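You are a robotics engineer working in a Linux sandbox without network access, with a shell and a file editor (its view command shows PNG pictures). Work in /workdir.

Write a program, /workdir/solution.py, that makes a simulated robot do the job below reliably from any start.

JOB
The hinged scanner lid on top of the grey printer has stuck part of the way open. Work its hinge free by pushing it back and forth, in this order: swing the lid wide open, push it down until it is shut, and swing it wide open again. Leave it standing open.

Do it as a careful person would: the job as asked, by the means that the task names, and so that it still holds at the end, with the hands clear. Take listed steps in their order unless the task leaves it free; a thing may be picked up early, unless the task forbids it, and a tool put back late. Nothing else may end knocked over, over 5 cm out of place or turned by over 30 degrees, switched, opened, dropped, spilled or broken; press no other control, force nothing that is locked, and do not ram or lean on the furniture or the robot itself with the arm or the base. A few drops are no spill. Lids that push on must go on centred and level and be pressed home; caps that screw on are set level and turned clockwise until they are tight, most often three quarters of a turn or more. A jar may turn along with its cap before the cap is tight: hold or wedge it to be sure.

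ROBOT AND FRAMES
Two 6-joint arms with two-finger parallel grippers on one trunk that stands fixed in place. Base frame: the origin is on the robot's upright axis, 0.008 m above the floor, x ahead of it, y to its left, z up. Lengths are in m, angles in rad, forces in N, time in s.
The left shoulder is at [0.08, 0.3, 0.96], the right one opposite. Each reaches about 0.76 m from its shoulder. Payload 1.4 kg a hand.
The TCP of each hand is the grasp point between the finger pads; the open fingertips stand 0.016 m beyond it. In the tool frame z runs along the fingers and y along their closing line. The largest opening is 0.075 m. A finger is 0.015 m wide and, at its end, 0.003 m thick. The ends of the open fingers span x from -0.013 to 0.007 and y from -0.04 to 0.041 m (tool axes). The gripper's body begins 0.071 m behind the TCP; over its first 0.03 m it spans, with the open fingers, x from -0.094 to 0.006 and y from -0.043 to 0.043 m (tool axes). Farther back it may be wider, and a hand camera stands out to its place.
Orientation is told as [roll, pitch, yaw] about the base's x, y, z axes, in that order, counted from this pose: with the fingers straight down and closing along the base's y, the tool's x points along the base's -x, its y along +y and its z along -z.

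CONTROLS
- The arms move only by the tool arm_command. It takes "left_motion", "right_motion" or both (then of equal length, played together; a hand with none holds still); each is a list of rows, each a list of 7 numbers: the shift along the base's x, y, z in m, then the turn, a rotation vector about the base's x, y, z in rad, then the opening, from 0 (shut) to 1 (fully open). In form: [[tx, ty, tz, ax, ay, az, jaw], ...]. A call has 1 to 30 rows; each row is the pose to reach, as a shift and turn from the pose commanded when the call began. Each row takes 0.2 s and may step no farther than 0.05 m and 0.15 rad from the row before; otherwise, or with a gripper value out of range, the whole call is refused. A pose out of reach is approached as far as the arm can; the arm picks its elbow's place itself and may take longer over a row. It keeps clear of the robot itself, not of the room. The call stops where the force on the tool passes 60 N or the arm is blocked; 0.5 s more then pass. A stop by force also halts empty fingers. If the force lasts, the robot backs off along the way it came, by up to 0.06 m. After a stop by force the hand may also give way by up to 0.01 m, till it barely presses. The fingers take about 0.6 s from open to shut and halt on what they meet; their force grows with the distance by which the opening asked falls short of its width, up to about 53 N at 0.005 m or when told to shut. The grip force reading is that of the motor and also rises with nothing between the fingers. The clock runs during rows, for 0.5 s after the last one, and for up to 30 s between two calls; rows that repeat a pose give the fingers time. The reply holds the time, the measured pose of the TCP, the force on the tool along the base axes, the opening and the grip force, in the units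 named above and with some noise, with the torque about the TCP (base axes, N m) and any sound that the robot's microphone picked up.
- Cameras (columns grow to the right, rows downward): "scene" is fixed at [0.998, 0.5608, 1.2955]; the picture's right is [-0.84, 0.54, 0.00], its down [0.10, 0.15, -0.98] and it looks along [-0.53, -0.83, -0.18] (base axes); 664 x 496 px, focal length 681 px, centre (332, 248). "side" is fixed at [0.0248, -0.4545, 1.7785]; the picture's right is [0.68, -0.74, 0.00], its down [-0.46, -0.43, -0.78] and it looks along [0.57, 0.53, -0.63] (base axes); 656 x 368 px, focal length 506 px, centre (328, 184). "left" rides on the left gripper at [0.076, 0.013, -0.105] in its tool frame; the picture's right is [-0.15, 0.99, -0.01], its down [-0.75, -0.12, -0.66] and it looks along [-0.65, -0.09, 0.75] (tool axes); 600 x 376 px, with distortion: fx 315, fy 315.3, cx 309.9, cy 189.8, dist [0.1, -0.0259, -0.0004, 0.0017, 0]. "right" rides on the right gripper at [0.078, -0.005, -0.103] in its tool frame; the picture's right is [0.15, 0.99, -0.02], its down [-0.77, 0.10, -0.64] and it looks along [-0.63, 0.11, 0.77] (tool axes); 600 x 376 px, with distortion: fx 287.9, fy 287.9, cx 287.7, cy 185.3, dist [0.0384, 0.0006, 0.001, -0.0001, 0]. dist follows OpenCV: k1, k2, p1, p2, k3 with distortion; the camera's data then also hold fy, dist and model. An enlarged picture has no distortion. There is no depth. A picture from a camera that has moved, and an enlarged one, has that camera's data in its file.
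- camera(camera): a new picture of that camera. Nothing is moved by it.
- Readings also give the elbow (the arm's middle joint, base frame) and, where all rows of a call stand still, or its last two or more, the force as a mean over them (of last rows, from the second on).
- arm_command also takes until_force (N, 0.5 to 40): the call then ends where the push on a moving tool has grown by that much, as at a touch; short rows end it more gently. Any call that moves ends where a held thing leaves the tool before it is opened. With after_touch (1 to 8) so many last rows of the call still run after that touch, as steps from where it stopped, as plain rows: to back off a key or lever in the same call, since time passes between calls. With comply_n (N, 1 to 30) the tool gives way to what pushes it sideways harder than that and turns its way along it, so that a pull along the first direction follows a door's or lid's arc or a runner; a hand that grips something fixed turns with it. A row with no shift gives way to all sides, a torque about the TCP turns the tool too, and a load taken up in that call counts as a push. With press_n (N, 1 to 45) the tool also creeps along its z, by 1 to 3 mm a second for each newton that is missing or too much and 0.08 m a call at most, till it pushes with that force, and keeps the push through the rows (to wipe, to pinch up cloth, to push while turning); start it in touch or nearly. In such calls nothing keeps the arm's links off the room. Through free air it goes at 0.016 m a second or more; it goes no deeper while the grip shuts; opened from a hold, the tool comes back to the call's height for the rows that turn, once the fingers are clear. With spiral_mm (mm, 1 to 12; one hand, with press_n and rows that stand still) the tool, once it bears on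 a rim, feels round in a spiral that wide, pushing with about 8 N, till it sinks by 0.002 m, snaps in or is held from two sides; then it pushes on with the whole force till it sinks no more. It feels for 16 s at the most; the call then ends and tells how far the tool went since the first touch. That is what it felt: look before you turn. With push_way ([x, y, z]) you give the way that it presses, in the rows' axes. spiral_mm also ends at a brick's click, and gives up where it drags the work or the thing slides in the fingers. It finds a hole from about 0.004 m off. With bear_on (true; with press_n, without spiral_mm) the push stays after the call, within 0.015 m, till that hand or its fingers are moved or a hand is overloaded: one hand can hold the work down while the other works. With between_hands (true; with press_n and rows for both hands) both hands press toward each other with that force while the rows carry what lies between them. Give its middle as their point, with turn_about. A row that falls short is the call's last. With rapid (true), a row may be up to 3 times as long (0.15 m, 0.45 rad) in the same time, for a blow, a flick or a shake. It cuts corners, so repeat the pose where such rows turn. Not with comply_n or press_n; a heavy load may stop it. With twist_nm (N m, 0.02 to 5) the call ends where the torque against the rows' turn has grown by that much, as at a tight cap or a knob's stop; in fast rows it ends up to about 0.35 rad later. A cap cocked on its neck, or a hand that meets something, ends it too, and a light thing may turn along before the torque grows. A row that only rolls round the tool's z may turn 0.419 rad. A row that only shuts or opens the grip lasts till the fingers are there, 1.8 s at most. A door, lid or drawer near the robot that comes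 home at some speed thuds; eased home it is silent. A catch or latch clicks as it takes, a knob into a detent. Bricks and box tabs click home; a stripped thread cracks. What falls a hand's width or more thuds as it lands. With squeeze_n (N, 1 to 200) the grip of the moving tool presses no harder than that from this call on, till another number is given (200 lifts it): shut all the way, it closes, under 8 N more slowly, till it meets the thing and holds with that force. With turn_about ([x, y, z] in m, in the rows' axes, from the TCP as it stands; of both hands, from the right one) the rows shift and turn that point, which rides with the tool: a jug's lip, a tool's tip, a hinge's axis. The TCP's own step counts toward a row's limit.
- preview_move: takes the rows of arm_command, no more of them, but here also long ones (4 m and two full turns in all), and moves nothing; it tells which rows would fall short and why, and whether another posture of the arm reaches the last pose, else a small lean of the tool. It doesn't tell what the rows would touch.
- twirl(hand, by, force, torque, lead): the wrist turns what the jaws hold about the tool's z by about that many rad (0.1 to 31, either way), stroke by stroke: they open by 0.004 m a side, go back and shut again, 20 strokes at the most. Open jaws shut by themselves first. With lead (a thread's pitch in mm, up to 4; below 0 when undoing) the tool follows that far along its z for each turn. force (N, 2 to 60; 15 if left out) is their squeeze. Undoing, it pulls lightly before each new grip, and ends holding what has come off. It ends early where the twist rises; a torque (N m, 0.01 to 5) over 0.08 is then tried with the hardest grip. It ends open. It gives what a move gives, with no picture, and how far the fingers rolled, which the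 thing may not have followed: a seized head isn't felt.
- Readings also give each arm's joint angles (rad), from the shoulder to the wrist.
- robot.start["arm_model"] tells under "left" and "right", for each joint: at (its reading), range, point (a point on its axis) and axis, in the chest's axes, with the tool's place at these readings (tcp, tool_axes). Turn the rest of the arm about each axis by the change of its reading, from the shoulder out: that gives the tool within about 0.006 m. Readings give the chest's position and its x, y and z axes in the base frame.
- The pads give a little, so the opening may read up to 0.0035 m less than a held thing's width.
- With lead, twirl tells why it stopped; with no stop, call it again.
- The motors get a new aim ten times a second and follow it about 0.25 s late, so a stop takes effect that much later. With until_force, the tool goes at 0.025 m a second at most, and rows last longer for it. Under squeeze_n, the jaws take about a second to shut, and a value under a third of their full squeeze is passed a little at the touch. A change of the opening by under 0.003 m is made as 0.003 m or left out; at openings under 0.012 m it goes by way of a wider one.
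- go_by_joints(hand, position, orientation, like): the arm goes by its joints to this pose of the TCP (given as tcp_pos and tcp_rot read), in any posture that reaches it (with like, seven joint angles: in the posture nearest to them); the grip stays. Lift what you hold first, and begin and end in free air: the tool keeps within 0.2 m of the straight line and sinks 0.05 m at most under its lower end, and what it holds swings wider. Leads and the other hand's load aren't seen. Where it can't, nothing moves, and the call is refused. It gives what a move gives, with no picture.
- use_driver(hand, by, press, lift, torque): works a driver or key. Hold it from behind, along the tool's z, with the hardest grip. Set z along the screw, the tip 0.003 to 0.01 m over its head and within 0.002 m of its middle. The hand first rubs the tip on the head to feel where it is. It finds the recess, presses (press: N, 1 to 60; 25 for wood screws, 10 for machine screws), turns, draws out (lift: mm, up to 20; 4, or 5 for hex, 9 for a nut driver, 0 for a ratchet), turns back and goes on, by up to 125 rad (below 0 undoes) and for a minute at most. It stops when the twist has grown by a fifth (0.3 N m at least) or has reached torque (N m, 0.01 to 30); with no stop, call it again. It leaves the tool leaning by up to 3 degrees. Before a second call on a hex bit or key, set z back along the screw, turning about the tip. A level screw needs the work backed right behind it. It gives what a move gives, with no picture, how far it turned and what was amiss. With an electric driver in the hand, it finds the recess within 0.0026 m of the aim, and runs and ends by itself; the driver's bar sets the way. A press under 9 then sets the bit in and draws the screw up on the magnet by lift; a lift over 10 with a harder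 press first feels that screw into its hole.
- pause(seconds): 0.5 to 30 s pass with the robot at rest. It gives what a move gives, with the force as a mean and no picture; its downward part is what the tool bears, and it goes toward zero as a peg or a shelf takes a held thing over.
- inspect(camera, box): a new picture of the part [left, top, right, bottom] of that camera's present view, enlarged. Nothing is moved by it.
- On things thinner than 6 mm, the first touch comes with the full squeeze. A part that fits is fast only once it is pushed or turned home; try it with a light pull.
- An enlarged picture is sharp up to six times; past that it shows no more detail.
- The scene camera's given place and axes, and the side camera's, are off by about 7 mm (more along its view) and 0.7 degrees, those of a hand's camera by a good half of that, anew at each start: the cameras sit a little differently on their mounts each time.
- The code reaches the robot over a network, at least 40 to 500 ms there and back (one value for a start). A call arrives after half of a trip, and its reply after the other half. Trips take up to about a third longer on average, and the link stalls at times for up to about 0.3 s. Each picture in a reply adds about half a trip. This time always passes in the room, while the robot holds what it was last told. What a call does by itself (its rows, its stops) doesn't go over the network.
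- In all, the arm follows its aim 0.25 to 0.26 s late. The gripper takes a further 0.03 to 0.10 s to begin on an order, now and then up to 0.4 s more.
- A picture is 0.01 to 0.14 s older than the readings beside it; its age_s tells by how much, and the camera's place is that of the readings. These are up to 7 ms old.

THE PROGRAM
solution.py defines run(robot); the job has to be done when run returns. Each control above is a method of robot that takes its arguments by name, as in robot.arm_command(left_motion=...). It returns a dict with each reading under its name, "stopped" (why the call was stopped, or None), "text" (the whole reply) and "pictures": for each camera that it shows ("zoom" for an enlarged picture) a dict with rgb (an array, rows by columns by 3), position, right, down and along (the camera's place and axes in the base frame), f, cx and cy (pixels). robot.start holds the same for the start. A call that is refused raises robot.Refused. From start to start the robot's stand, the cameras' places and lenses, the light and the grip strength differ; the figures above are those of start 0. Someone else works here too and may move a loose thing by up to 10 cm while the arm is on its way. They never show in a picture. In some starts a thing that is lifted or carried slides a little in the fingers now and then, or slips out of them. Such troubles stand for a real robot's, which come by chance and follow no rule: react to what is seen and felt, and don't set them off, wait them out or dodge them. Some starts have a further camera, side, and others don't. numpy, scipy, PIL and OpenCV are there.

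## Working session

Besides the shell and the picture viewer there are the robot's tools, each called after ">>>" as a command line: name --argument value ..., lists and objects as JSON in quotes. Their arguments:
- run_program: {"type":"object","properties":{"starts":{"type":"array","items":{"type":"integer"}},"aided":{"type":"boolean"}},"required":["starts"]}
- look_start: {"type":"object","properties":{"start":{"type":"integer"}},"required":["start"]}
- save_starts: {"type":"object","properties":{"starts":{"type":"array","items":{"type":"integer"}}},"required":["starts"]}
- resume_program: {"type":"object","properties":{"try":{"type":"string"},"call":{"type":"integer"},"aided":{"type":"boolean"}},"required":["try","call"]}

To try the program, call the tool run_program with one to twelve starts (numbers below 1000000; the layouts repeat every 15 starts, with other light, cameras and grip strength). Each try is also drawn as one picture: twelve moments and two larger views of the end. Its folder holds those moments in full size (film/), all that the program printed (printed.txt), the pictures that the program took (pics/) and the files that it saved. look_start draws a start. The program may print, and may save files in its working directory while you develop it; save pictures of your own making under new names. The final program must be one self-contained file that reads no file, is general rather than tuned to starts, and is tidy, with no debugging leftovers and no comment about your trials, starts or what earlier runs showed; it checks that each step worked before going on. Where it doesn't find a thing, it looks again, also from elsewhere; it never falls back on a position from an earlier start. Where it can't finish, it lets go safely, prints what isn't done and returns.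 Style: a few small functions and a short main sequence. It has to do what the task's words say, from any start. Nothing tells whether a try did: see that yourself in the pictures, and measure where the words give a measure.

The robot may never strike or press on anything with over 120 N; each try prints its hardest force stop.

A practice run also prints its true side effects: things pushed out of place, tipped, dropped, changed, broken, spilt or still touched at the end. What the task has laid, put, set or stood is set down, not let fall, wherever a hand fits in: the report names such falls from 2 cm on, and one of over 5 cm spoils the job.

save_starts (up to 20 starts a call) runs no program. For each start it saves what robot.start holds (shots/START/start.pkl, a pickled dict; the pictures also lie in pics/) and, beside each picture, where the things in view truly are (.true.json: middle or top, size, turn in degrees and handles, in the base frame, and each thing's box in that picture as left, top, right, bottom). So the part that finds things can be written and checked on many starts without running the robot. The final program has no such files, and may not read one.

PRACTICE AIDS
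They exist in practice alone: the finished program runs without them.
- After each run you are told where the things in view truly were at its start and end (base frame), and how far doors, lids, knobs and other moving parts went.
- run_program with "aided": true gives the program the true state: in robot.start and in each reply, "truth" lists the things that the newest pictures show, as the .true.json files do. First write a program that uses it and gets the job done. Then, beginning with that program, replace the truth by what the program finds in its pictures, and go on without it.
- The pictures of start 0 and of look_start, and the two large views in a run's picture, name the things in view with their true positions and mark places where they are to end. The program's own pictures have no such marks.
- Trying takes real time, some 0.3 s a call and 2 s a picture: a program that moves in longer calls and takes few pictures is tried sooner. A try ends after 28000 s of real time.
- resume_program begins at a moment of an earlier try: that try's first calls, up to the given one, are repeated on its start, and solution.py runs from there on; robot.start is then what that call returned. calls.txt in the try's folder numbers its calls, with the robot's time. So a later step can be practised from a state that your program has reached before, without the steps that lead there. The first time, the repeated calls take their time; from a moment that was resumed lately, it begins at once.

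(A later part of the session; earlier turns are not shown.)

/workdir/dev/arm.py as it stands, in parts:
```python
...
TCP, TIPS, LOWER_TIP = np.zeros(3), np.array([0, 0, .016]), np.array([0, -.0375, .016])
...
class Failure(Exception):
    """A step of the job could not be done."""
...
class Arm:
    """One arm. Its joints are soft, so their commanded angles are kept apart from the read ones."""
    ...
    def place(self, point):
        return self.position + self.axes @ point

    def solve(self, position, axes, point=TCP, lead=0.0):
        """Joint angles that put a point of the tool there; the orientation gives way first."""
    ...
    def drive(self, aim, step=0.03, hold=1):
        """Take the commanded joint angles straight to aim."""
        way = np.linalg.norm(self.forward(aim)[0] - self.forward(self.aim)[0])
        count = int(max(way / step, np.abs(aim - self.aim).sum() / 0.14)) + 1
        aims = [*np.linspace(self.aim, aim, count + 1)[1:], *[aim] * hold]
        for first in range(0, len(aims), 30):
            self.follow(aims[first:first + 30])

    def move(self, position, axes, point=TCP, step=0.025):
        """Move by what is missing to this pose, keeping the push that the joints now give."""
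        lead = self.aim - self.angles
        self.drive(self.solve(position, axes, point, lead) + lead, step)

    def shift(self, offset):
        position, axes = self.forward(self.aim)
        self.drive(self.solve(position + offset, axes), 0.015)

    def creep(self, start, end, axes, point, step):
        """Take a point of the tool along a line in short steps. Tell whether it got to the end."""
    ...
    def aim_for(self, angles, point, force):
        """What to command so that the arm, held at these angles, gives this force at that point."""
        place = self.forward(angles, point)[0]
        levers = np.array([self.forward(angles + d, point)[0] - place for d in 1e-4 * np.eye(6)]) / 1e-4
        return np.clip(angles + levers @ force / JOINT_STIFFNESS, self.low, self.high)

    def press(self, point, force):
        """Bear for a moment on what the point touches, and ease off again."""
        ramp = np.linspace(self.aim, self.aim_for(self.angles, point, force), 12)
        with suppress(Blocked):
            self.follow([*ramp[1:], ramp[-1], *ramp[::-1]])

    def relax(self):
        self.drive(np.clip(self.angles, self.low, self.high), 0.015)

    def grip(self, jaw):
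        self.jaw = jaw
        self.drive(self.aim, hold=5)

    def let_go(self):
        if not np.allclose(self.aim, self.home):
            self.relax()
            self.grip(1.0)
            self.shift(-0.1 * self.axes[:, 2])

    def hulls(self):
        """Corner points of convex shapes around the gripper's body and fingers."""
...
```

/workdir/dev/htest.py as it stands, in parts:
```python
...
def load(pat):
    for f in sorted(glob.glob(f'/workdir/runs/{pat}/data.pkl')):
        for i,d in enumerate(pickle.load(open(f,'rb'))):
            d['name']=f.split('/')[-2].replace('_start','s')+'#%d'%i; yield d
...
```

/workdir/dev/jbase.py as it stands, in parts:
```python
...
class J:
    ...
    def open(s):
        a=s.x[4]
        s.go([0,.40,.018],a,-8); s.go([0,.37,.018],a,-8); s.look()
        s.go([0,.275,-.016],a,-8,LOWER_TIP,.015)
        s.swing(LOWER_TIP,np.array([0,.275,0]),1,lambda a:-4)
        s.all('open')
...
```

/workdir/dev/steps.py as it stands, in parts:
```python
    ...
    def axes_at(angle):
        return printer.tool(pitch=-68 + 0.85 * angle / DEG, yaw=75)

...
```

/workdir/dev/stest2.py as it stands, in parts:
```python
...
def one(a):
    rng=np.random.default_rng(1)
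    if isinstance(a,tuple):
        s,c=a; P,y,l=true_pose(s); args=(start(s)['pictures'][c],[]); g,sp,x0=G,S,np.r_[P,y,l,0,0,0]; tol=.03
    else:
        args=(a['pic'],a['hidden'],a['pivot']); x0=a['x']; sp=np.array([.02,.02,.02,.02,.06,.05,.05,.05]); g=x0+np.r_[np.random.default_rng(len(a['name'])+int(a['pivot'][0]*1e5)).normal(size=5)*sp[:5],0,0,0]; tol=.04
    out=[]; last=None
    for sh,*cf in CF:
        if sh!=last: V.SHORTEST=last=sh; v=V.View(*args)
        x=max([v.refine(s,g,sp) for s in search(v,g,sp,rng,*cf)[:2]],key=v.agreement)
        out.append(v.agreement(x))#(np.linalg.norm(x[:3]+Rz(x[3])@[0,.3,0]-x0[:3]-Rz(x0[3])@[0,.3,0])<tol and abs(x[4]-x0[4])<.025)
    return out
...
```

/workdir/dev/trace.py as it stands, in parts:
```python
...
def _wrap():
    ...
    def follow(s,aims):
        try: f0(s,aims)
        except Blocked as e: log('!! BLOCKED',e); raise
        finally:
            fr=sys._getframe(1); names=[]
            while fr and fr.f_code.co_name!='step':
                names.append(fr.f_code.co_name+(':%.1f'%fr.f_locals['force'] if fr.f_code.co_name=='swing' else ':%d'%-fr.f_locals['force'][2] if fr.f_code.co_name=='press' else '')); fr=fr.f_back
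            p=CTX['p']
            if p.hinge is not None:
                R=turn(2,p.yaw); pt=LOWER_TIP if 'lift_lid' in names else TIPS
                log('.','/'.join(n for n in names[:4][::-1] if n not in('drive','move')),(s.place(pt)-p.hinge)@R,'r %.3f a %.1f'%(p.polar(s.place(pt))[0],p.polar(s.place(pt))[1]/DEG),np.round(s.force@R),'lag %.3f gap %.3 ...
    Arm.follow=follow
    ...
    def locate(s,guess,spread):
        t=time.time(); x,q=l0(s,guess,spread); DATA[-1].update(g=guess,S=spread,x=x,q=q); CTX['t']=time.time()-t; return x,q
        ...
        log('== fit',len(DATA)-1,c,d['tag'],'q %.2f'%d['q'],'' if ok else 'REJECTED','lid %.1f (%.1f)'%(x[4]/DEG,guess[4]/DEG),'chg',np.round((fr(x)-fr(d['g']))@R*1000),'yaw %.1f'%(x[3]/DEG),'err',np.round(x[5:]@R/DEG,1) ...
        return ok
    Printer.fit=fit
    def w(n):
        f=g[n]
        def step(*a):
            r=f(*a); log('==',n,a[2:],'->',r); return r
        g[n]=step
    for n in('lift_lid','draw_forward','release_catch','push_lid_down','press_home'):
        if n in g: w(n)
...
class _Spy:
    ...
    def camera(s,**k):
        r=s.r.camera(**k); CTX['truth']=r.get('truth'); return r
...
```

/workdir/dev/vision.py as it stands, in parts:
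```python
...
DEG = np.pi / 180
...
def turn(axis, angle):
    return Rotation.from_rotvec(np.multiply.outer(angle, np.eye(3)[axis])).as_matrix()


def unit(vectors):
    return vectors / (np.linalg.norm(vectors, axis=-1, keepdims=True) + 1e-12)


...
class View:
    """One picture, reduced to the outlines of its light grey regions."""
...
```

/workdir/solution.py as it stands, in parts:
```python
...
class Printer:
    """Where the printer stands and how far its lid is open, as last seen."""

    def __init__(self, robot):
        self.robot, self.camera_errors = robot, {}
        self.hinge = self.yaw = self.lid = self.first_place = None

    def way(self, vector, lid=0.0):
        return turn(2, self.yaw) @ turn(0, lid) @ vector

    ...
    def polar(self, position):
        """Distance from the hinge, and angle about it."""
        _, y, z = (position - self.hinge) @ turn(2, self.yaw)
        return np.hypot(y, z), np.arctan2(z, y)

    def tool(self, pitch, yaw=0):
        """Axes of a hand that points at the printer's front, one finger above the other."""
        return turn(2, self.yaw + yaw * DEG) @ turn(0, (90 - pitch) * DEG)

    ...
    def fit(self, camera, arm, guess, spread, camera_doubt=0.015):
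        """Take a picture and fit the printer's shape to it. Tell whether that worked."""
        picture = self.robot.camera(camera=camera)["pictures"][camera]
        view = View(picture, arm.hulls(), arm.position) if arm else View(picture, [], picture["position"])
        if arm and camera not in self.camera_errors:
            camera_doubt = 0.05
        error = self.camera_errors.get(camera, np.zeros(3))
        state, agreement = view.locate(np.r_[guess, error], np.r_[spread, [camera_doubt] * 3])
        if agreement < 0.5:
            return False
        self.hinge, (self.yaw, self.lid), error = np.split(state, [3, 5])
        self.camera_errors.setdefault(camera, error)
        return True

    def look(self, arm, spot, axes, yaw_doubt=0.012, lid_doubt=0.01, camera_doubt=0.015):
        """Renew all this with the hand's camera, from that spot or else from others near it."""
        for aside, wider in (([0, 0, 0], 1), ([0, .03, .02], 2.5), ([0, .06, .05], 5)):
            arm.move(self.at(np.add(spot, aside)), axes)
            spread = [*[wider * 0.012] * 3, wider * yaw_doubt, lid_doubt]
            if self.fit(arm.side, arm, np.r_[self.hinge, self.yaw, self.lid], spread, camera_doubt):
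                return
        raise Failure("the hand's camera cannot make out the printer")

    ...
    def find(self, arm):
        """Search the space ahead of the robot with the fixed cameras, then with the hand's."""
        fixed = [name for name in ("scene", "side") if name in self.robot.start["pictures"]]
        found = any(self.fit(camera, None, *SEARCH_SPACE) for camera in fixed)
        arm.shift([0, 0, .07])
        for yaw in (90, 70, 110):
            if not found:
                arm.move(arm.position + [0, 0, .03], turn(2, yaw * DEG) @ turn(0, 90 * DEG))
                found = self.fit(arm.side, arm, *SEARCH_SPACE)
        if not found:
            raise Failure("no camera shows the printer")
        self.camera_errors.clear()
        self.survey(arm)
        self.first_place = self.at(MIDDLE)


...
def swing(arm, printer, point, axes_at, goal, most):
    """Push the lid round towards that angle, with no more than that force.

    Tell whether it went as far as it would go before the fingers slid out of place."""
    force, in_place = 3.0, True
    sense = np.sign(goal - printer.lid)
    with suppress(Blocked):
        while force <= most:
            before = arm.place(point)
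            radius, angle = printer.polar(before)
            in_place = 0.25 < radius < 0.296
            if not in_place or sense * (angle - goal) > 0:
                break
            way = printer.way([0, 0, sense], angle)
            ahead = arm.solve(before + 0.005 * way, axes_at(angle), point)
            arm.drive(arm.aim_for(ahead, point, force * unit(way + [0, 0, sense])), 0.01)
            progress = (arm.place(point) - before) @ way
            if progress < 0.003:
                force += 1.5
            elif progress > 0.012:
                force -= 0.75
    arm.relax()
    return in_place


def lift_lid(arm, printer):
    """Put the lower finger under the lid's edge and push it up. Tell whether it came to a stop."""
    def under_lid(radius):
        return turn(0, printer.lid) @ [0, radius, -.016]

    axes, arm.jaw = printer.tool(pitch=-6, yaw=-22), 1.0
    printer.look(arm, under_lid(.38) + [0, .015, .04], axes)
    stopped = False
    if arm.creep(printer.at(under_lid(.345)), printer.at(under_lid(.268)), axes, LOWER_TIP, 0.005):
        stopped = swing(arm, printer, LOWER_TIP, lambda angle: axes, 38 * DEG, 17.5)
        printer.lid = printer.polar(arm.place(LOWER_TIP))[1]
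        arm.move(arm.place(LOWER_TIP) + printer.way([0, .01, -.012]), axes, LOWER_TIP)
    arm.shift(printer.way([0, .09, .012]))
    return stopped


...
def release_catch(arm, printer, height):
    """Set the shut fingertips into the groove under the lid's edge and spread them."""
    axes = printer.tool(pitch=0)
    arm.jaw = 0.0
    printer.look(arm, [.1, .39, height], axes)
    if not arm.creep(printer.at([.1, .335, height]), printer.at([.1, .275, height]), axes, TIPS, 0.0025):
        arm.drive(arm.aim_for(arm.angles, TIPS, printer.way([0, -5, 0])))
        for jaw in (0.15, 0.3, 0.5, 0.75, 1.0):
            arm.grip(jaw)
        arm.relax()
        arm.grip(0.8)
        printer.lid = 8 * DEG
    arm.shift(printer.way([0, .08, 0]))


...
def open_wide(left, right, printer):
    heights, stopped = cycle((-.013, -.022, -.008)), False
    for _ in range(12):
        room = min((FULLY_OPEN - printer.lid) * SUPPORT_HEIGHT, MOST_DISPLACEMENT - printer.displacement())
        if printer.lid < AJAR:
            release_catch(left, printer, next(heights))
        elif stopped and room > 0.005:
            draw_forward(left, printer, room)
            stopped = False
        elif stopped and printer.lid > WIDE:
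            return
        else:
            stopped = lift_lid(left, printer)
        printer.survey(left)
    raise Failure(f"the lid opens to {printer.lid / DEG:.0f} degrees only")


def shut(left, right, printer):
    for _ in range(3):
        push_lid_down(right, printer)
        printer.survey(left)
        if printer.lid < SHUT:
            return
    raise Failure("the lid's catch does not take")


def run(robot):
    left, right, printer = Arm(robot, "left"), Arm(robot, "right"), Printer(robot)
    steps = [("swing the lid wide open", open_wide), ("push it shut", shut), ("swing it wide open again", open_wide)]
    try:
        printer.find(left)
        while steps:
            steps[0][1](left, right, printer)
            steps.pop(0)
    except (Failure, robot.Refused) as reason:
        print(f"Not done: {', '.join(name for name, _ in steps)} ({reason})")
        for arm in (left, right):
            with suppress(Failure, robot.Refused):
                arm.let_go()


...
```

```bash
cd /workdir/dev; cat > job.py <<'E'


# ---------------------------------------------------------------- keeping track of the printer

SEARCH_SPACE = [.85, -.15, .96, .8, .2], [.1, .15, .02, .25, .08]  # middle and spread of the search
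MIDDLE = [0, .2, 0]


class Printer:
    """Where the printer stands and how far its lid is open, as last seen."""

    def __init__(self, robot):
        self.robot, self.camera_errors = robot, {}
        self.hinge = self.yaw = self.lid = self.first_place = None

    def way(self, vector, lid=0.0):
        return turn(2, self.yaw) @ turn(0, lid) @ vector

    def at(self, spot, lid=0.0):
        return self.hinge + self.way(spot, lid)

    def polar(self, position):
        """Distance from the hinge, and angle about it."""
        _, y, z = (position - self.hinge) @ turn(2, self.yaw)
        return np.hypot(y, z), np.arctan2(z, y)

    def tool(self, pitch, yaw=0):
        """Axes of a hand that points at the printer's front, one finger above the other."""
        return turn(2, self.yaw + yaw * DEG) @ turn(0, (90 - pitch) * DEG)

    def displacement(self):
        return np.linalg.norm((self.at(MIDDLE) - self.first_place)[:2])

    def fit(self, camera, arm, guess, spread, camera_doubt=0.015):
        """Take a picture and fit the printer's shape to it. Tell whether that worked."""
        picture = self.robot.camera(camera=camera)["pictures"][camera]
        view = View(picture, arm.hulls(), arm.position) if arm else View(picture, [], picture["position"])
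        if arm and camera not in self.camera_errors:
            camera_doubt = 0.05
        error = self.camera_errors.get(camera, np.zeros(3))
        state, agreement = view.locate(np.r_[guess, error], np.r_[spread, [camera_doubt] * 3])
        if agreement < 0.5:
            return False
        self.hinge, (self.yaw, self.lid), error = np.split(state, [3, 5])
        self.camera_errors.setdefault(camera, error)
        return True

    def look(self, arm, spot, axes, yaw_doubt=0.012, lid_doubt=0.01, camera_doubt=0.015):
        """Renew all this with the hand's camera, from that spot or else from others near it."""
        for aside, wider in (([0, 0, 0], 1), ([0, .03, .02], 2.5), ([0, .06, .05], 5)):
            arm.move(self.at(np.add(spot, aside)), axes)
            spread = [*[wider * 0.012] * 3, wider * yaw_doubt, lid_doubt]
            if self.fit(arm.side, arm, np.r_[self.hinge, self.yaw, self.lid], spread, camera_doubt):
                return
        raise Failure("the hand's camera cannot make out the printer")

    def survey(self, arm):
        """Look at the whole printer, always in one posture, in which the camera's error stays the same."""
        arm.jaw = 0.0
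        self.look(arm, [.21, .56, .06], self.tool(pitch=0, yaw=18),
                  yaw_doubt=0.03, lid_doubt=0.07, camera_doubt=0.002)

    def find(self, arm):
        """Search the space ahead of the robot with the fixed cameras, then with the hand's."""
        fixed = [name for name in ("scene", "side") if name in self.robot.start["pictures"]]
        found = any(self.fit(camera, None, *SEARCH_SPACE) for camera in fixed)
        arm.shift([0, 0, .07])
        for yaw in (90, 70, 110):
            if not found:
                arm.move(arm.position + [0, 0, .03], turn(2, yaw * DEG) @ turn(0, 90 * DEG))
                found = self.fit(arm.side, arm, *SEARCH_SPACE)
        if not found:
            raise Failure("no camera shows the printer")
        self.camera_errors.clear()
        self.survey(arm)
        self.first_place = self.at(MIDDLE)


# ---------------------------------------------------------------- the steps

SHUT, AJAR, WIDE, FULLY_OPEN = 1 * DEG, 5.5 * DEG, 30 * DEG, 34 * DEG
LID_RIM = 0.296  # a fingertip farther from the hinge than this is about to slip off
SUPPORT_HEIGHT = 0.21  # the paper support on the lid swings towards the wall by this much per rad
MOST_DISPLACEMENT = 0.044
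GRIP_STIFFNESS = 1e4  # N / m


def swing(arm, printer, point, axes_at, goal, most):
    """Push the lid round towards that angle, with no more than that force.

    Tell whether it went as far as it would go before the fingers slid out of place."""
    force, in_place = 3.0, True
    sense = np.sign(goal - printer.lid)
    with suppress(Blocked):
        while force <= most:
            before = arm.place(point)
            radius, angle = printer.polar(before)
            in_place = 0.25 < radius < LID_RIM
            if not in_place or sense * (angle - goal) > 0:
                break
            way = printer.way([0, 0, sense], angle)
            ahead = arm.solve(before + 0.005 * way, axes_at(angle), point)
            arm.drive(arm.aim_for(ahead, point, force * unit(way + [0, 0, sense])), 0.01)
            progress = (arm.place(point) - before) @ way
            if progress < 0.003:
                force += 1.5
            elif progress > 0.012:
                force -= 0.75
    arm.relax()
    return in_place


def lift_lid(arm, printer, most):
    """Put the lower finger under the lid's edge and push it up. Tell whether it came to a stop."""
    def under_lid(radius):
        return turn(0, printer.lid) @ [0, radius, -.016]

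    axes, arm.jaw = printer.tool(pitch=-6, yaw=-22), 1.0
    printer.look(arm, under_lid(.38) + [0, .015, .04], axes)
    stopped = False
    if arm.creep(printer.at(under_lid(.345)), printer.at(under_lid(.268)), axes, LOWER_TIP, 0.005):
        stopped = swing(arm, printer, LOWER_TIP, lambda angle: axes, 38 * DEG, most)
        printer.lid = printer.polar(arm.place(LOWER_TIP))[1]
        arm.move(arm.place(LOWER_TIP) + printer.way([0, .01, -.012]), axes, LOWER_TIP)
    arm.shift(printer.way([0, .09, .012]))
    return stopped


def slide_printer(arm, printer, distance):
    """Take the printer by its fixed output shelf and slide it from the wall (below 0: back)."""
    axes, arm.jaw = printer.tool(pitch=-13), 1.0
    way = printer.way([0, np.sign(distance), 0])
    arm.move(printer.at([.035, .45, -.087]), axes)
    if arm.creep(printer.at([.035, .425, -.092]), printer.at([.035, .359, -.105]), axes, TCP, 0.005):
        arm.grip(0.0)
        arm.relax()
        start = arm.position
        for _ in range(40):
            pull = -arm.force @ way
            missing = abs(distance) + pull / GRIP_STIFFNESS - (arm.position - start) @ way
            if missing < 0 or pull > 50 or not 0.007 < arm.gap < 0.02:
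                break
            arm.shift(np.clip(missing / 2, 0.0015, 0.005) * way)
        arm.relax()
        printer.hinge = printer.hinge + (arm.position - start) @ way * way
        arm.grip(1.0)
    arm.shift(printer.way([0, .08, .02]))


def release_catch(arm, printer, height):
    """Set the shut fingertips into the groove under the lid's edge and spread them."""
    axes, arm.jaw = printer.tool(pitch=0), 0.0
    printer.look(arm, [.1, .39, height], axes)
    if not arm.creep(printer.at([.1, .335, height]), printer.at([.1, .275, height]), axes, TIPS, 0.0025):
        arm.drive(arm.aim_for(arm.angles, TIPS, printer.way([0, -5, 0])))
        for jaw in (0.15, 0.3, 0.5, 0.75, 1.0):
            arm.grip(jaw)
        arm.relax()
        arm.grip(0.8)
        printer.lid = 8 * DEG
    arm.shift(printer.way([0, .08, 0]))


def from_above(printer, angle):
    """Axes of the hand that pushes on the lid's top, with its fingertips at that angle about the hinge."""
    return printer.tool(pitch=-68 + 0.85 * angle / DEG, yaw=75)


def lower_lid(arm, printer):
    """Set the shut fingers on the lid from the side and push it down onto its catch."""
    printer.look(arm, [-.36, .42, .14], from_above(printer, 20 * DEG))
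    for spot in ([-.36, .275, .075], [-.235, .275, .075], [-.235, .275, .055]):
        arm.move(printer.at(spot, printer.lid), from_above(printer, printer.lid + 8 * DEG), TIPS)
    swing(arm, printer, TIPS, lambda angle: from_above(printer, angle), 5 * DEG, 9)
    printer.lid = printer.polar(arm.place(TIPS))[1] - 7.5 * DEG
    arm.move(printer.at([-.235, .28, .08], printer.lid), from_above(printer, 7 * DEG), TIPS)


def press_home(arm, printer):
    """Press on the lid's edge, a little harder each time, until the catch clicks."""
    axes = from_above(printer, 7 * DEG)
    printer.look(arm, [-.235, .38, .12], axes, lid_doubt=0.02)
    if printer.lid > AJAR:
        return
    for height in (.08, .06, .032):
        arm.move(printer.at([-.23, .284, height]), axes, TIPS, 0.012)
    for force in range(15, 56, 5):
        arm.press(TIPS, [0, 0, -force])
        if arm.clicked or printer.polar(arm.place(TIPS))[0] > LID_RIM:
            break
    arm.relax()


def open_wide(left, printer):
    """Lift the lid until it stands wide open, making room for it where the wall stops it."""
    heights, stopped = cycle((-.013, -.022, -.008)), False
    for attempt in range(12):
        room = min((FULLY_OPEN - printer.lid) * SUPPORT_HEIGHT, MOST_DISPLACEMENT - printer.displacement())
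        try:
            if printer.lid < AJAR:
                release_catch(left, printer, next(heights))
            elif stopped and abs(room) > 0.005:
                stopped = False
                slide_printer(left, printer, room)
            elif stopped and printer.lid > WIDE:
                return
            else:
                stopped = lift_lid(left, printer, 16.5 + attempt / 3)
        except Blocked:
            left.let_go()
        printer.survey(left)
    if printer.lid < WIDE:
        raise Failure(f"the lid opens to {printer.lid / DEG:.0f} degrees only")


def shut(left, right, printer):
    """Push the lid down with the right hand until the left hand's camera shows it shut."""
    for _ in range(3):
        right.jaw, right.clicked = 0.0, False
        right.shift([-.05, 0, .15])
        raised = right.aim
        if printer.lid > AJAR:
            lower_lid(right, printer)
        press_home(right, printer)
        right.shift(printer.way([-.06, 0, .06]))
        right.jaw = 1.0
        right.drive(raised)
        right.drive(right.home)
        printer.survey(left)
        if printer.lid < SHUT:
            return
    raise Failure("the lid's catch does not take")


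def run(robot):
    left, right, printer = Arm(robot, "left"), Arm(robot, "right"), Printer(robot)
    to_do = ["swing the lid wide open", "push it shut", "swing it wide open again"]
    try:
        printer.find(left)
        open_wide(left, printer)
        to_do.pop(0)
        shut(left, right, printer)
        to_do.pop(0)
        open_wide(left, printer)
    except (Failure, robot.Refused) as reason:
        print(f"Not done: {', '.join(to_do)} ({reason})")
        for arm in (left, right):
            with suppress(Failure, robot.Refused):
                arm.let_go()
E
cat > head.py <<'E'
"""Work the hinge of the printer's scanner lid free: wide open, shut, and wide open again.

The printer is found by fitting a model of its shape to the outlines in a picture, and is looked at
again after every step. The left hand lifts the lid, the right one pushes it shut. The paper support
on the lid swings towards the wall, so the printer is drawn forward, by less than 5 cm, to make room.
"""
E
sed -i "s/for n in('lift_lid','draw_forward','release_catch','push_lid_down','press_home')/for n in('lift_lid','slide_printer','release_catch','lower_lid','press_home')/" trace.py
cat ls2.py ls3.py
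```

```text
import sys,re,glob
for d in sorted(glob.glob('/workdir/runs/%s*'%sys.argv[1])):
    print('#',d.split('/')[-1],open(d+'/printed.txt').read().strip()[:200] if glob.glob(d+'/printed.txt') else ''); blk=[]
    def nums(l): return [float(x) for x in re.findall(r'-?\d+\.?\d*',l[l.index('['):])]
    def kind(l):
        for k in('swing','press:','creep','draw_forward/shift'):
            if k in l.split()[1]: return k if 'relax' not in l else ''
        return ''
    def flush():
        if blk:
            k=kind(blk[0]); N=[nums(l) for l in blk]
            if k=='swing':
                F=[float(re.search(r'swing:([\d.]+)',l)[1]) for l in blk]; mv=sorted({f for f,a,b in zip(F[1:],N,N[1:]) if abs(a[4]-b[4])>1})
                print('   swing n%d'%len(N),'mv',mv,'r %.3f>%.3f a %.1f>%.1f u %.3f lag %.3f'%(N[0][3],N[-1][3],N[0][4],N[-1][4],N[-1][0],max(n[8] for n in N)),'CLICK'*any('CLICK' in l for l in blk))
            elif k=='creep': print('   creep n%d'%len(N),N[-1][:3],'Fv',max(n[6] for n in N))
            elif k=='press:': print('  ',blk[-1].split('/',1)[1])
            elif k and len(N)>1: print('   draw n%d'%len(N),N[0][:3],N[-1][:3],'F',min(n[6] for n in N),'gap',N[-1][9])
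        blk.clear()
    for l in open(d+'/log.txt').read().splitlines():
        if l[0]!='.': flush(); print(l[:170]); continue
        if blk and kind(l)!=kind(blk[0]): flush()
        blk.append(l)
    flush()
import sys,re,glob
for d in sorted(glob.glob('/workdir/runs/%s*'%sys.argv[1])):
    L=open(d+'/log.txt').read().splitlines(); out=[]; q=[]; blk=[]
    nums=lambda l:[float(x) for x in re.findall(r'-?\d+\.?\d*',l[l.index('['):])]
    for l in L:
        if l.startswith('== fit'):
            q.append(float(l.split(' q ')[1].split()[0]))
            if 'REJ' in l: out.append('REJ(%s %s %.2f)'%(l.split()[2],l.split()[3],q.pop()))
            elif 'survey' in l: out.append('[%s|%s]'%(re.search(r'lid (\S+)',l)[1],(re.search(r'disp (\d+)',l) or [0,''])[1]))
        elif l.startswith('!!'): out.append('FORCESTOP' if 'limit' in l else 'BLK')
        elif l.startswith('=='):
            n=l.split()[1]; sw=[x for x in blk if 'swing' in x and 'relax' not in x]; cr=[nums(x) for x in blk if 'creep' in x]
            if n=='lift_lid':
                N=[nums(x) for x in sw]; F=[float(re.search(r'swing:([\d.]+)',x)[1]) for x in sw]
                out.append('lift(%g r%.0f%s)'%(max([f for f,a,b in zip(F[1:],N,N[1:]) if b[4]-a[4]>1]+[0]),N[-1][3]*1000,'' if 'True' in l else ' SLID') if N else 'lift(MET)')
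            elif n=='draw_forward': out.append('draw(%.0f)'%-min(nums(x)[6] for x in blk))
            elif n=='release_catch': out.append('rel(%.0f)'%(cr[-1][1]*1000))
            else:
                p=[x for x in blk if 'press:' in x]; out.append('press(%s r%.0f%s)'%(re.search(r'press:(\d+)',p[-1])[1],nums(p[-1])[3]*1000,'' if any('CLICK' in x for x in blk) else ' NOCLICK') if p else 'down')
            blk=[]
        else: blk.append(l)
    print(d.split('start')[-1],'q%.2f'%min(q[1:] or [0]),' '.join(out),open(d+'/printed.txt').read().strip()[:200] if glob.glob(d+'/printed.txt') else '')
```

```bash
cd /workdir/dev; sed -i 's/draw_forward/slide_printer/g' ls2.py ls3.py
cat > hackA.py <<'E'

_f=Printer.fit
Printer.fit=lambda s,c,arm,*a: _f(s,c,arm,*a) if arm else (CTX.update(p=s) or False)
_s=slide_printer; _n=[0]
def slide_printer(arm,p,d):
    _n[0]+=1; _s(arm,p,d+.012*(_n[0]==1))
def _press(s,point,force):
    s.drive(s.aim_for(s.angles,point,force)); raise Failure('test of the exit')
Arm.press=_press
E
cd ..; cat dev/head.py dev/vision.py dev/arm.py dev/job.py dev/trace.py dev/hackA.py > solution.py; python3 -c "import solution"
```

```text
(no output)
```

>>> run_program --starts '[110,111,100]' --aided true

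```text
start 110: the program ran to its end; ended at 40 s after 7 calls; force stops 0; side effects: none; picture: runs/030_start110/film.png
truly, at the start (base frame, m): printer scanner lid middle [0.792, -0.183, 1.032], turned to 13.3 degrees (shut 0.0, open 36.0); printer scan button middle [0.509, -0.118, 0.868], slid to -0.0 (shut 0.0, open 0.003); dresser top right drawer middle [0.546, -0.181, 0.594], slid to 0.0 (shut 0.0, open 0.304); paper stack middle [0.632, -0.108, 0.749], turned -136.0 degrees; printer paper tray middle [0.64, -0.116, 0.737], slid to 0.0 (shut 0.0, open 0.17); shredder mode dial middle [0.536, 0.287, 0.465], turned to 0.0 degrees (shut 0.0, open 120.0)
truly, at the end (base frame, m): printer scanner lid middle [0.792, -0.183, 1.032], turned to 13.3 degrees (shut 0.0, open 36.0); printer clean button middle [0.448, -0.177, 0.868], slid to -0.0 (shut 0.0, open 0.003); printer copy button middle [0.477, -0.149, 0.868], slid to -0.0 (shut 0.0, open 0.003); printer scan button middle [0.509, -0.118, 0.868], slid to -0.0 (shut 0.0, open 0.003); printer power button middle [0.542, -0.086, 0.868], slid to -0.0 (shut 0.0, open 0.003); dresser top right drawer middle [0.546, -0.181, 0.594], slid to 0.0 (shut 0.0, open 0.304); paper stack middle [0.632, -0.108, 0.749], turned -136.0 degrees; printer paper tray middle [0.64, -0.116, 0.737], slid to 0.0 (shut 0.0, open 0.17)
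truly, parts that move: printer scanner lid turns from 0 (shut) to 36 (open) degrees: 13.3 at the start, 13.3 to 13.3 on the way, 13.3 at the end; printer scan button slides from 0 (shut) to 3 (open) mm: -0 at the start, -0 to -0 on the way, -0 at the end; dresser top right drawer slides from 0 (shut) to 304 (open) mm: 0 at the start, 0 to 0 on the way, 0 at the end; printer paper tray slides from 0 (shut) to 170 (open) mm: 0 at the start, 0 to 0 on the way, 0 at the end; shredder mode dial turns from 0 (shut) to 120 (open) degrees: 0 at the start, 0 to 0 on the way, 0 at the end; printer power button slides from 0 (shut) to 3 (open) mm: -0 at the start, -0 to -0 on the way, -0 at the end; printer clean button slides from 0 (shut) to 3 (open) mm: -0 at the start, -0 to -0 on the way, -0 at the end; printer copy button slides from 0 (shut) to 3 (open) mm: -0 at the start, -0 to -0 on the way, -0 at the end
Not done: swing the lid wide open, push it shut, swing it wide open again (the printer is out of reach)

start 111: the program ran to its end; ended at 515 s after 321 calls; force stops 0; side effects: none; picture: runs/030_start111/film.png
truly, at the start (base frame, m): printer scanner lid middle [0.798, 0.036, 1.022], turned to 11.0 degrees (shut 0.0, open 36.0); printer power button middle [0.538, 0.09, 0.862], slid to -0.0 (shut 0.0, open 0.003); printer scan button middle [0.511, 0.054, 0.862], slid to -0.0 (shut 0.0, open 0.003); printer clean button middle [0.46, -0.014, 0.862], slid to -0.0 (shut 0.0, open 0.003); printer copy button middle [0.484, 0.018, 0.862], slid to -0.0 (shut 0.0, open 0.003); paper stack middle [0.63, 0.084, 0.744], turned -127.0 degrees; printer paper tray middle [0.639, 0.077, 0.732], slid to 0.0 (shut 0.0, open 0.17)
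truly, at the end (base frame, m): printer scanner lid middle [0.753, 0.066, 0.996], turned to -0.0 degrees (shut 0.0, open 36.0); printer clean button middle [0.423, 0.008, 0.862], slid to -0.0 (shut 0.0, open 0.003); printer copy button middle [0.447, 0.04, 0.862], slid to -0.0 (shut 0.0, open 0.003); printer scan button middle [0.473, 0.076, 0.862], slid to -0.0 (shut 0.0, open 0.003); printer power button middle [0.5, 0.112, 0.862], slid to -0.0 (shut 0.0, open 0.003); paper stack middle [0.593, 0.106, 0.744], turned -126.0 degrees; printer paper tray middle [0.601, 0.1, 0.732], slid to 0.0 (shut 0.0, open 0.17); printer middle [0.709, 0.083, 0.836], turned -126.0 degrees
truly, parts that move: printer scanner lid turns from 0 (shut) to 36 (open) degrees: 11 at the start, -0 to 36 on the way, -0 at the end; printer power button slides from 0 (shut) to 3 (open) mm: -0 at the start, -0 to -0 on the way, -0 at the end; printer scan button slides from 0 (shut) to 3 (open) mm: -0 at the start, -0 to -0 on the way, -0 at the end; printer clean button slides from 0 (shut) to 3 (open) mm: -0 at the start, -0 to -0 on the way, -0 at the end; printer copy button slides from 0 (shut) to 3 (open) mm: -0 at the start, -0 to -0 on the way, -0 at the end; printer paper tray slides from 0 (shut) to 170 (open) mm: 0 at the start, 0 to 0 on the way, 0 at the end; dresser top left drawer slides from 0 (shut) to 304 (open) mm: 0 at the start, 0 to 0 on the way, 0 at the end; dresser top right drawer slides from 0 (shut) to 304 (open) mm: 0 at the start, 0 to 0 on the way, 0 at the end
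Not done: push it shut, swing it wide open again (test of the exit)

start 100: the program ran to its end; ended at 39 s after 7 calls; force stops 0; side effects: none; picture: runs/030_start100/film.png
truly, at the start (base frame, m): printer scanner lid middle [0.797, -0.041, 1.032], turned to 10.8 degrees (shut 0.0, open 36.0); printer clean button middle [0.458, -0.082, 0.873], slid to -0.0 (shut 0.0, open 0.003); printer copy button middle [0.483, -0.051, 0.873], slid to -0.0 (shut 0.0, open 0.003); printer scan button middle [0.51, -0.015, 0.873], slid to -0.0 (shut 0.0, open 0.003); paper stack middle [0.63, 0.011, 0.754], turned -128.0 degrees; dresser top right drawer middle [0.555, -0.073, 0.599], slid to 0.0 (shut 0.0, open 0.304); printer paper tray middle [0.639, 0.004, 0.742], slid to 0.0 (shut 0.0, open 0.17); shredder mode dial middle [0.483, 0.389, 0.47], turned to 0.0 degrees (shut 0.0, open 120.0)
truly, at the end (base frame, m): printer scanner lid middle [0.797, -0.041, 1.032], turned to 10.8 degrees (shut 0.0, open 36.0); printer clean button middle [0.458, -0.082, 0.873], slid to -0.0 (shut 0.0, open 0.003); printer copy button middle [0.483, -0.051, 0.873], slid to -0.0 (shut 0.0, open 0.003); printer scan button middle [0.51, -0.015, 0.873], slid to -0.0 (shut 0.0, open 0.003); printer power button middle [0.538, 0.02, 0.873], slid to -0.0 (shut 0.0, open 0.003); dresser top right drawer middle [0.555, -0.073, 0.599], slid to 0.0 (shut 0.0, open 0.304); paper stack middle [0.63, 0.011, 0.754], turned -128.0 degrees; printer paper tray middle [0.639, 0.004, 0.742], slid to 0.0 (shut 0.0, open 0.17)
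truly, parts that move: printer scanner lid turns from 0 (shut) to 36 (open) degrees: 10.8 at the start, 10.8 to 10.8 on the way, 10.8 at the end; printer clean button slides from 0 (shut) to 3 (open) mm: -0 at the start, -0 to -0 on the way, -0 at the end; printer copy button slides from 0 (shut) to 3 (open) mm: -0 at the start, -0 to -0 on the way, -0 at the end; printer scan button slides from 0 (shut) to 3 (open) mm: -0 at the start, -0 to -0 on the way, -0 at the end; dresser top right drawer slides from 0 (shut) to 304 (open) mm: 0 at the start, 0 to 0 on the way, 0 at the end; printer paper tray slides from 0 (shut) to 170 (open) mm: 0 at the start, 0 to 0 on the way, 0 at the end; shredder mode dial turns from 0 (shut) to 120 (open) degrees: 0 at the start, 0 to 0 on the way, 0 at the end; dresser top left drawer slides from 0 (shut) to 304 (open) mm: 0 at the start, 0 to 0 on the way, 0 at the end
Not done: swing the lid wide open, push it shut, swing it wide open again (the printer is out of reach)
```

```bash
cd /workdir; for s in 110 100; do cat runs/030_start$s/log.txt | cut -c1-170; cut -c1-150 runs/030_start$s/calls.txt; done; python3 dev/ls3.py 030_start111; (cd dev; python3 dtest.py 030_start111); head -3 runs/030_start111/log.txt; cat dev/sf.py; python3 dev/sf.py 030_start110:0,1 030_start100:0,1 030_start111:0
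```

```text
== fit 0 left find q 0.56 lid 0.8 (11.5) chg [ 457. -687. 22.] yaw 10.6 err [-2.1 -4.5 -1.6] t 17
. run/let_go/relax [-0.629 1.267 0.002] r 1.267 a 0.1 [-0. 0. 1.] lag 0.000 gap 0.000
. run/let_go/grip [-0.629 1.267 0.002] r 1.267 a 0.1 [0. 0. 1.] lag 0.000 gap 0.074
. run/let_go/shift [-0.727 1.277 0.017] r 1.277 a 0.8 [-3. 2. -1.] lag 0.001 gap 0.074
1 2.0 s arm_command
2 9.0 s arm_command
3 13.8 s arm_command
4 14.4 s camera
5 31.7 s arm_command
6 34.4 s arm_command
7 39.4 s arm_command
== fit 0 left find q 0.55 lid 0.6 (11.5) chg [ 302. -498. 40.] yaw 27.4 err [ 0.1 1. -2.2] t 16
. run/let_go/relax [-0.382 1.115 -0.018] r 1.115 a -0.9 [-0. 0. 1.] lag 0.000 gap 0.000
. run/let_go/grip [-0.381 1.116 -0.018] r 1.116 a -0.9 [-2. 0. 1.] lag 0.001 gap 0.075
. run/let_go/shift [-0.472 1.151 0.002] r 1.151 a 0.1 [ 2. -0. 1.] lag 0.005 gap 0.075
1 2.0 s arm_command
2 8.9 s arm_command
3 13.6 s arm_command
4 13.9 s camera
5 31.4 s arm_command
6 33.8 s arm_command
7 38.8 s arm_command
111 q0.76 lift(14.2 r272) draw(18) lift(12.8 r274) draw(3) lift(0 r278) draw(16) lift(12.8 r279) down Not done: push it shut, swing it wide open again (test of the exit)
== fit 0 left find q 0.87 lid 11.0 (11.5) chg [60. 28. -8.] yaw 51.2 err [ 0. -2.8 -0.7] t 3
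. survey/look [0.21 0.543 0.06 ] r 0.547 a 6.3 [-3. 1. 2.] lag 0.003 gap 0.000
== fit 1 left look q 0.85 lid 11.1 (11.0) chg [ 3. 12. -0.] yaw 51.5 err [-0.7 -2.7 -0.5] t 1
from htest import *
ims=[];lab=[]
for a in sys.argv[1:]:
    run,ix=a.split(':'); D=list(load(run))
    for i in ix.split(','):
        d=D[int(i)]; v=V.View(d['pic'],d['hidden'],d['pivot']); ims.append(draw(v,d['pic'],d['x'])); lab.append(d['name']+' %.2f'%d['q'])
cv2.imwrite('/workdir/pics/hfit.png',mont(ims,2,900,564,lab) if len(ims)<=4 else mont(ims,3,600,376,lab))multiprocessing.pool.RemoteTraceback: 
"""
Traceback (most recent call last):
  File "/workdir/dev/dtest.py", line 9, in one
    out=[f]; T0=truth(D[0]); x0=D[0]['x']; mid=lambda x:x[:3]+V.turn(2,x[3])@[0,.2,0]
                      ~^^^
IndexError: list index out of range
"""

The above exception was the direct cause of the following exception:

Traceback (most recent call last):
  File "/workdir/dev/dtest.py", line 30, in <module>
    for r in p.map(one,sorted(glob.glob(f'/workdir/runs/{sys.argv[1]}/data.pkl')),1): print(r)
             ~~~~~^^^^^^^^^^^^^^^^^^^^^^^^^^^^^^^^^^^^^^^^^^^^^^^^^^^^^^^^^^^^^^^^^^
IndexError: list index out of range
Traceback (most recent call last):
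  File "/workdir/dev/sf.py", line 6, in <module>
    d=D[int(i)]; v=V.View(d['pic'],d['hidden'],d['pivot']); ims.append(draw(v,d['pic'],d['x'])); lab.append(d['name']+' %.2f'%d['q'])
      ~^^^^^^^^
IndexError: list index out of range
```

View /workdir/pics/hfit.png

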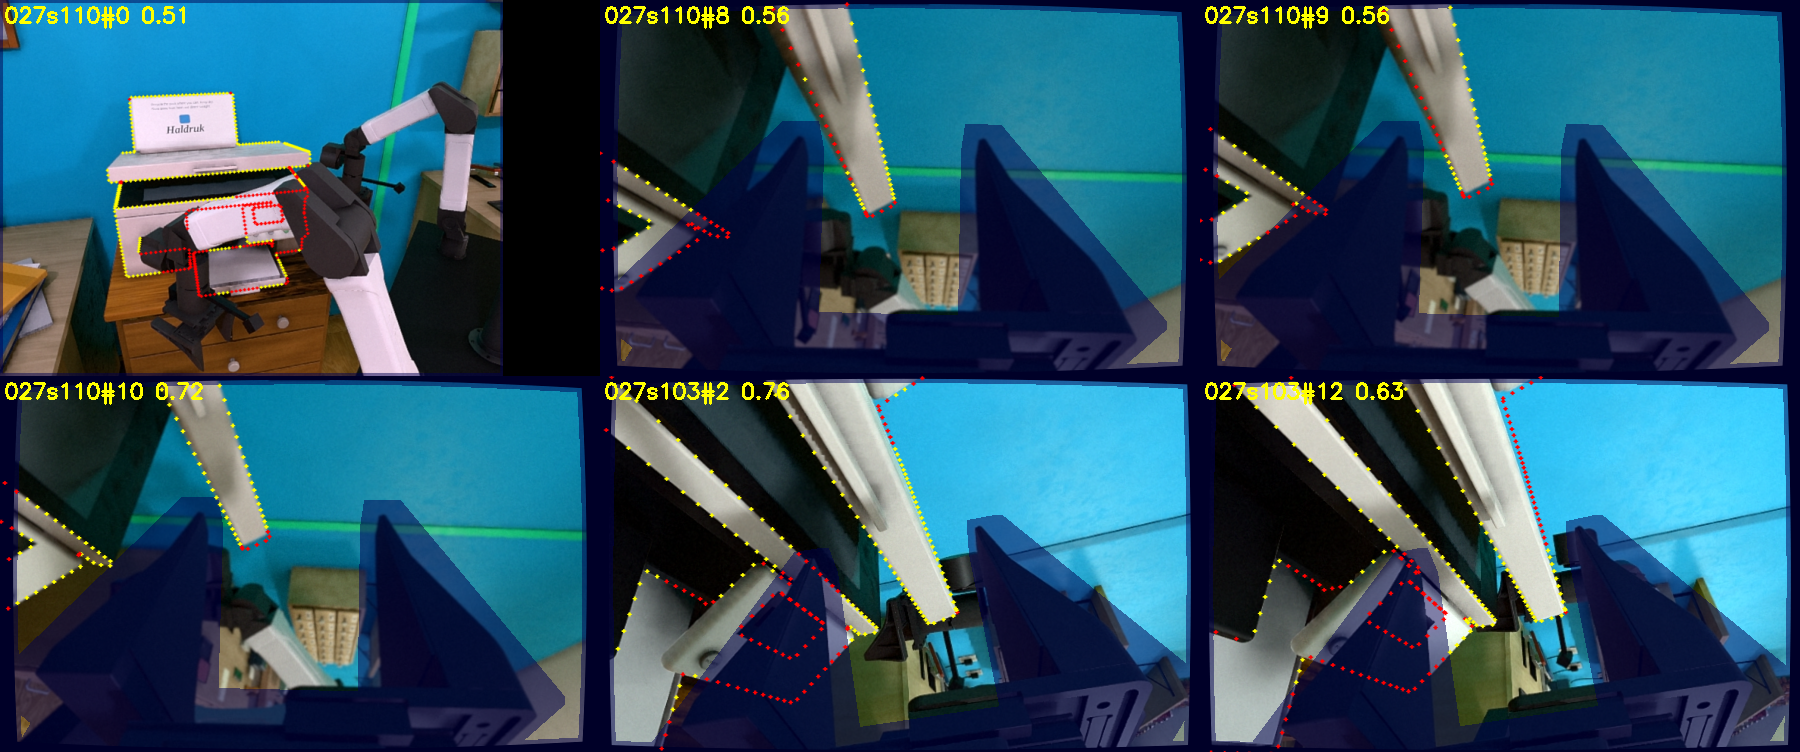

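```bash
cd /workdir; python3 dev/sf.py 030_start110:0 030_start100:0 030_start111:0,1 && python3 -c "
import cv2; im=cv2.imread('/workdir/pics/hfit.png'); cv2.imwrite('/workdir/pics/hfit_s.png',cv2.resize(im,None,fx=.65,fy=.65,interpolation=cv2.INTER_AREA))"; python3 dev/ls2.py 030_start111 | cut -c1-150 | head -40
```

```text
# 030_start111 Not done: push it shut, swing it wide open again (test of the exit)
== fit 0 left find q 0.87 lid 11.0 (11.5) chg [60. 28. -8.] yaw 51.2 err [ 0. -2.8 -0.7] t 3
== fit 1 left look q 0.85 lid 11.1 (11.0) chg [ 3. 12. -0.] yaw 51.5 err [-0.7 -2.7 -0.5] t 1
== fit 2 left look q 0.82 lid 11.0 (11.1) chg [ 7. -5. 2.] yaw 51.4 err [-1. -2.8 -0.6] t 1
   creep n17 [0.0, 0.268, 0.036] Fv 6.0
   swing n16 mv [12.8, 13.5, 14.2] r 0.269>0.272 a 10.6>22.9 u 0.003 lag 0.197 
== lift_lid (16.5,) -> True
== fit 3 left look q 0.83 lid 21.4 (21.0) chg [-6. 6. -3.] yaw 51.8 err [-0.7 -2.7 -0.5] t 1
   creep n15 [0.035, 0.344, -0.108] Fv 3.0
   draw n17 [0.036, 0.343, -0.104] [0.031, 0.4, -0.103] F -18.0 gap 0.011
== slide_printer (np.float64(0.05461356613142471),) -> None
== fit 4 left look q 0.81 lid 21.0 (21.4) chg [-10. -1. 1.] yaw 51.5 err [-0.7 -2.7 -0.5] t 2
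== fit 5 left look q 0.86 lid 21.0 (21.0) chg [ 9. -6. 2.] yaw 51.3 err [-1.3 -2.8 -0.5] t 2
   creep n18 [0.002, 0.256, 0.083] Fv 6.0
   swing n23 mv [12.8] r 0.270>0.274 a 20.6>37.1 u 0.006 lag 0.184 
== lift_lid (17.166666666666668,) -> True
== fit 6 left look q 0.77 lid 35.6 (35.8) chg [-7. 7. -2.] yaw 51.8 err [-0.7 -2.7 -0.5] t 11
   creep n15 [0.036, 0.344, -0.109] Fv 3.0
   draw n11 [0.036, 0.342, -0.106] [0.04, 0.324, -0.105] F 6.0 gap 0.011
== slide_printer (np.float64(-0.012747056403188815),) -> None
== fit 7 left look q 0.85 lid 31.7 (35.6) chg [ 3. -0. 1.] yaw 51.4 err [-0.7 -2.7 -0.5] t 2
== fit 8 left look q 0.84 lid 31.9 (31.7) chg [10. -8. 2.] yaw 51.3 err [-1.5 -2.7 -0.6] t 2
   creep n18 [0.0, 0.236, 0.132] Fv 7.0
   swing n11 mv [] r 0.274>0.278 a 31.4>33.1 u 0.001 lag 0.195 
== lift_lid (17.833333333333332,) -> True
== fit 9 left look q 0.83 lid 31.7 (31.5) chg [-8. 8. -3.] yaw 51.8 err [-0.7 -2.7 -0.5] t 1
   creep n15 [0.035, 0.344, -0.108] Fv 3.0
   draw n10 [0.035, 0.343, -0.104] [0.034, 0.35, -0.104] F -16.0 gap 0.011
== slide_printer (np.float64(0.005006928868877082),) -> None
== fit 10 left look q 0.82 lid 31.5 (31.7) chg [-5. -1. 1.] yaw 52.0 err [-0.7 -2.7 -0.5] t 1
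== fit 11 left look q 0.85 lid 31.8 (31.5) chg [10. -7. 1.] yaw 51.8 err [-1.5 -2.7 -0.6] t 1
   creep n18 [-0.001, 0.238, 0.128] Fv 6.0
   swing n14 mv [12.8] r 0.274>0.279 a 31.4>35.5 u 0.000 lag 0.205 
== lift_lid (18.5,) -> True
== fit 12 left look q 0.84 lid 33.9 (33.8) chg [-8. 7. -2.] yaw 52.3 err [-0.7 -2.7 -0.5] t 1
== fit 13 right look q 0.86 lid 34.0 (33.9) chg [ 3. -16. 22.] yaw 52.4 err [-2.3 2. 2.1] t 2
   swing n25 mv [4.5, 5.2, 6.0] r 0.268>0.265 a 42.5>7.3 u -0.244 lag 0.058 
== lower_lid () -> None
== fit 14 right look q 0.76 lid 1.3 (0.6) chg [ 1. 0. -2.] yaw 52.3 err [-1.6 2.1 2.1] t 11
```

View /workdir/pics/hfit_s.png

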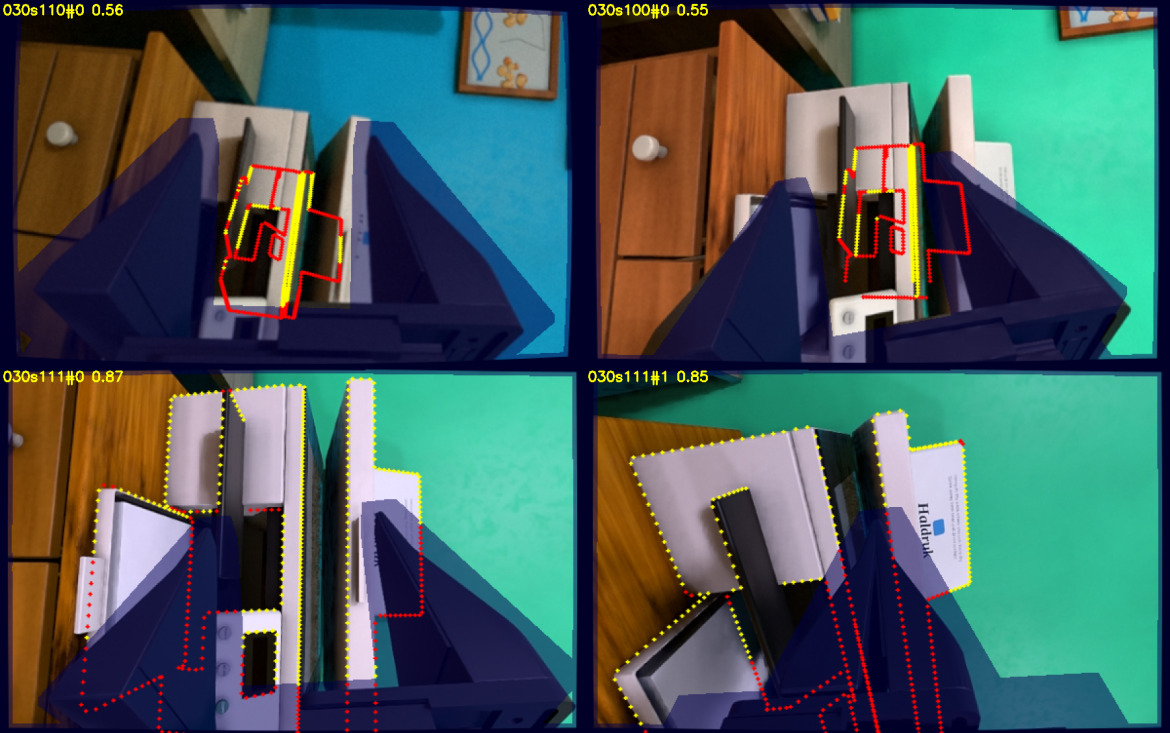

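```bash
cd /workdir; cat > dev/hackB.py <<'E'

import pickle
def run(robot):
    arm=Arm(robot,'left'); D=[]
    arm.jaw=0.0
    arm.shift([0,0,.07])
    for yaw in (70,55,90):
        arm.move(arm.position+[0,0,.03], turn(2,yaw*DEG)@turn(0,90*DEG))
        r=robot.camera(camera='left'); D.append(dict(pic=r['pictures']['left'],hidden=arm.hulls(),pivot=arm.position,truth=robot.start.get('truth'),yaw=yaw))
    pickle.dump(D,open('data.pkl','wb'))
E
cat dev/head.py dev/vision.py dev/arm.py dev/job.py dev/hackB.py > solution.py
python3 - <<'E'
import json,glob
for s in range(15):
    f=glob.glob(f'/workdir/shots/{s}/pics/*scene*.true.json')[0]
    t=[x for x in json.load(open(f))['things'] if 'lid' in x['name'] and 'printer' in x['name']]
    print(s,t and (t[0]['pivot'],t[0]['axis']), 'side' if glob.glob(f'/workdir/shots/{s}/pics/*side*.png') else '')
E
```

```text
0 ([0.86, -0.239, 0.952], [0.75, 0.67, 0.0]) side
1 ([0.886, -0.103, 0.957], [0.65, 0.76, 0.0]) side
2 ([0.869, -0.154, 0.964], [0.65, 0.76, 0.0]) side
3 ([0.898, -0.142, 0.969], [0.61, 0.79, 0.0]) side
4 ([0.872, -0.225, 0.955], [0.71, 0.7, 0.0]) side
5 ([0.872, -0.283, 0.964], [0.72, 0.7, 0.0]) side
6 ([0.895, -0.051, 0.959], [0.6, 0.8, 0.0]) side
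7 ([0.856, -0.264, 0.968], [0.71, 0.7, 0.0]) side
8 ([0.863, -0.194, 0.969], [0.66, 0.75, 0.0]) side
9 ([0.879, -0.109, 0.953], [0.59, 0.8, 0.0]) side
10 ([0.892, -0.131, 0.969], [0.62, 0.79, 0.0]) side
11 ([0.859, -0.247, 0.952], [0.7, 0.71, 0.0]) side
12 ([0.859, -0.181, 0.962], [0.67, 0.75, 0.0]) side
13 ([0.865, -0.115, 0.954], [0.6, 0.8, 0.0]) side
14 ([0.885, -0.101, 0.956], [0.61, 0.8, 0.0]) side
```

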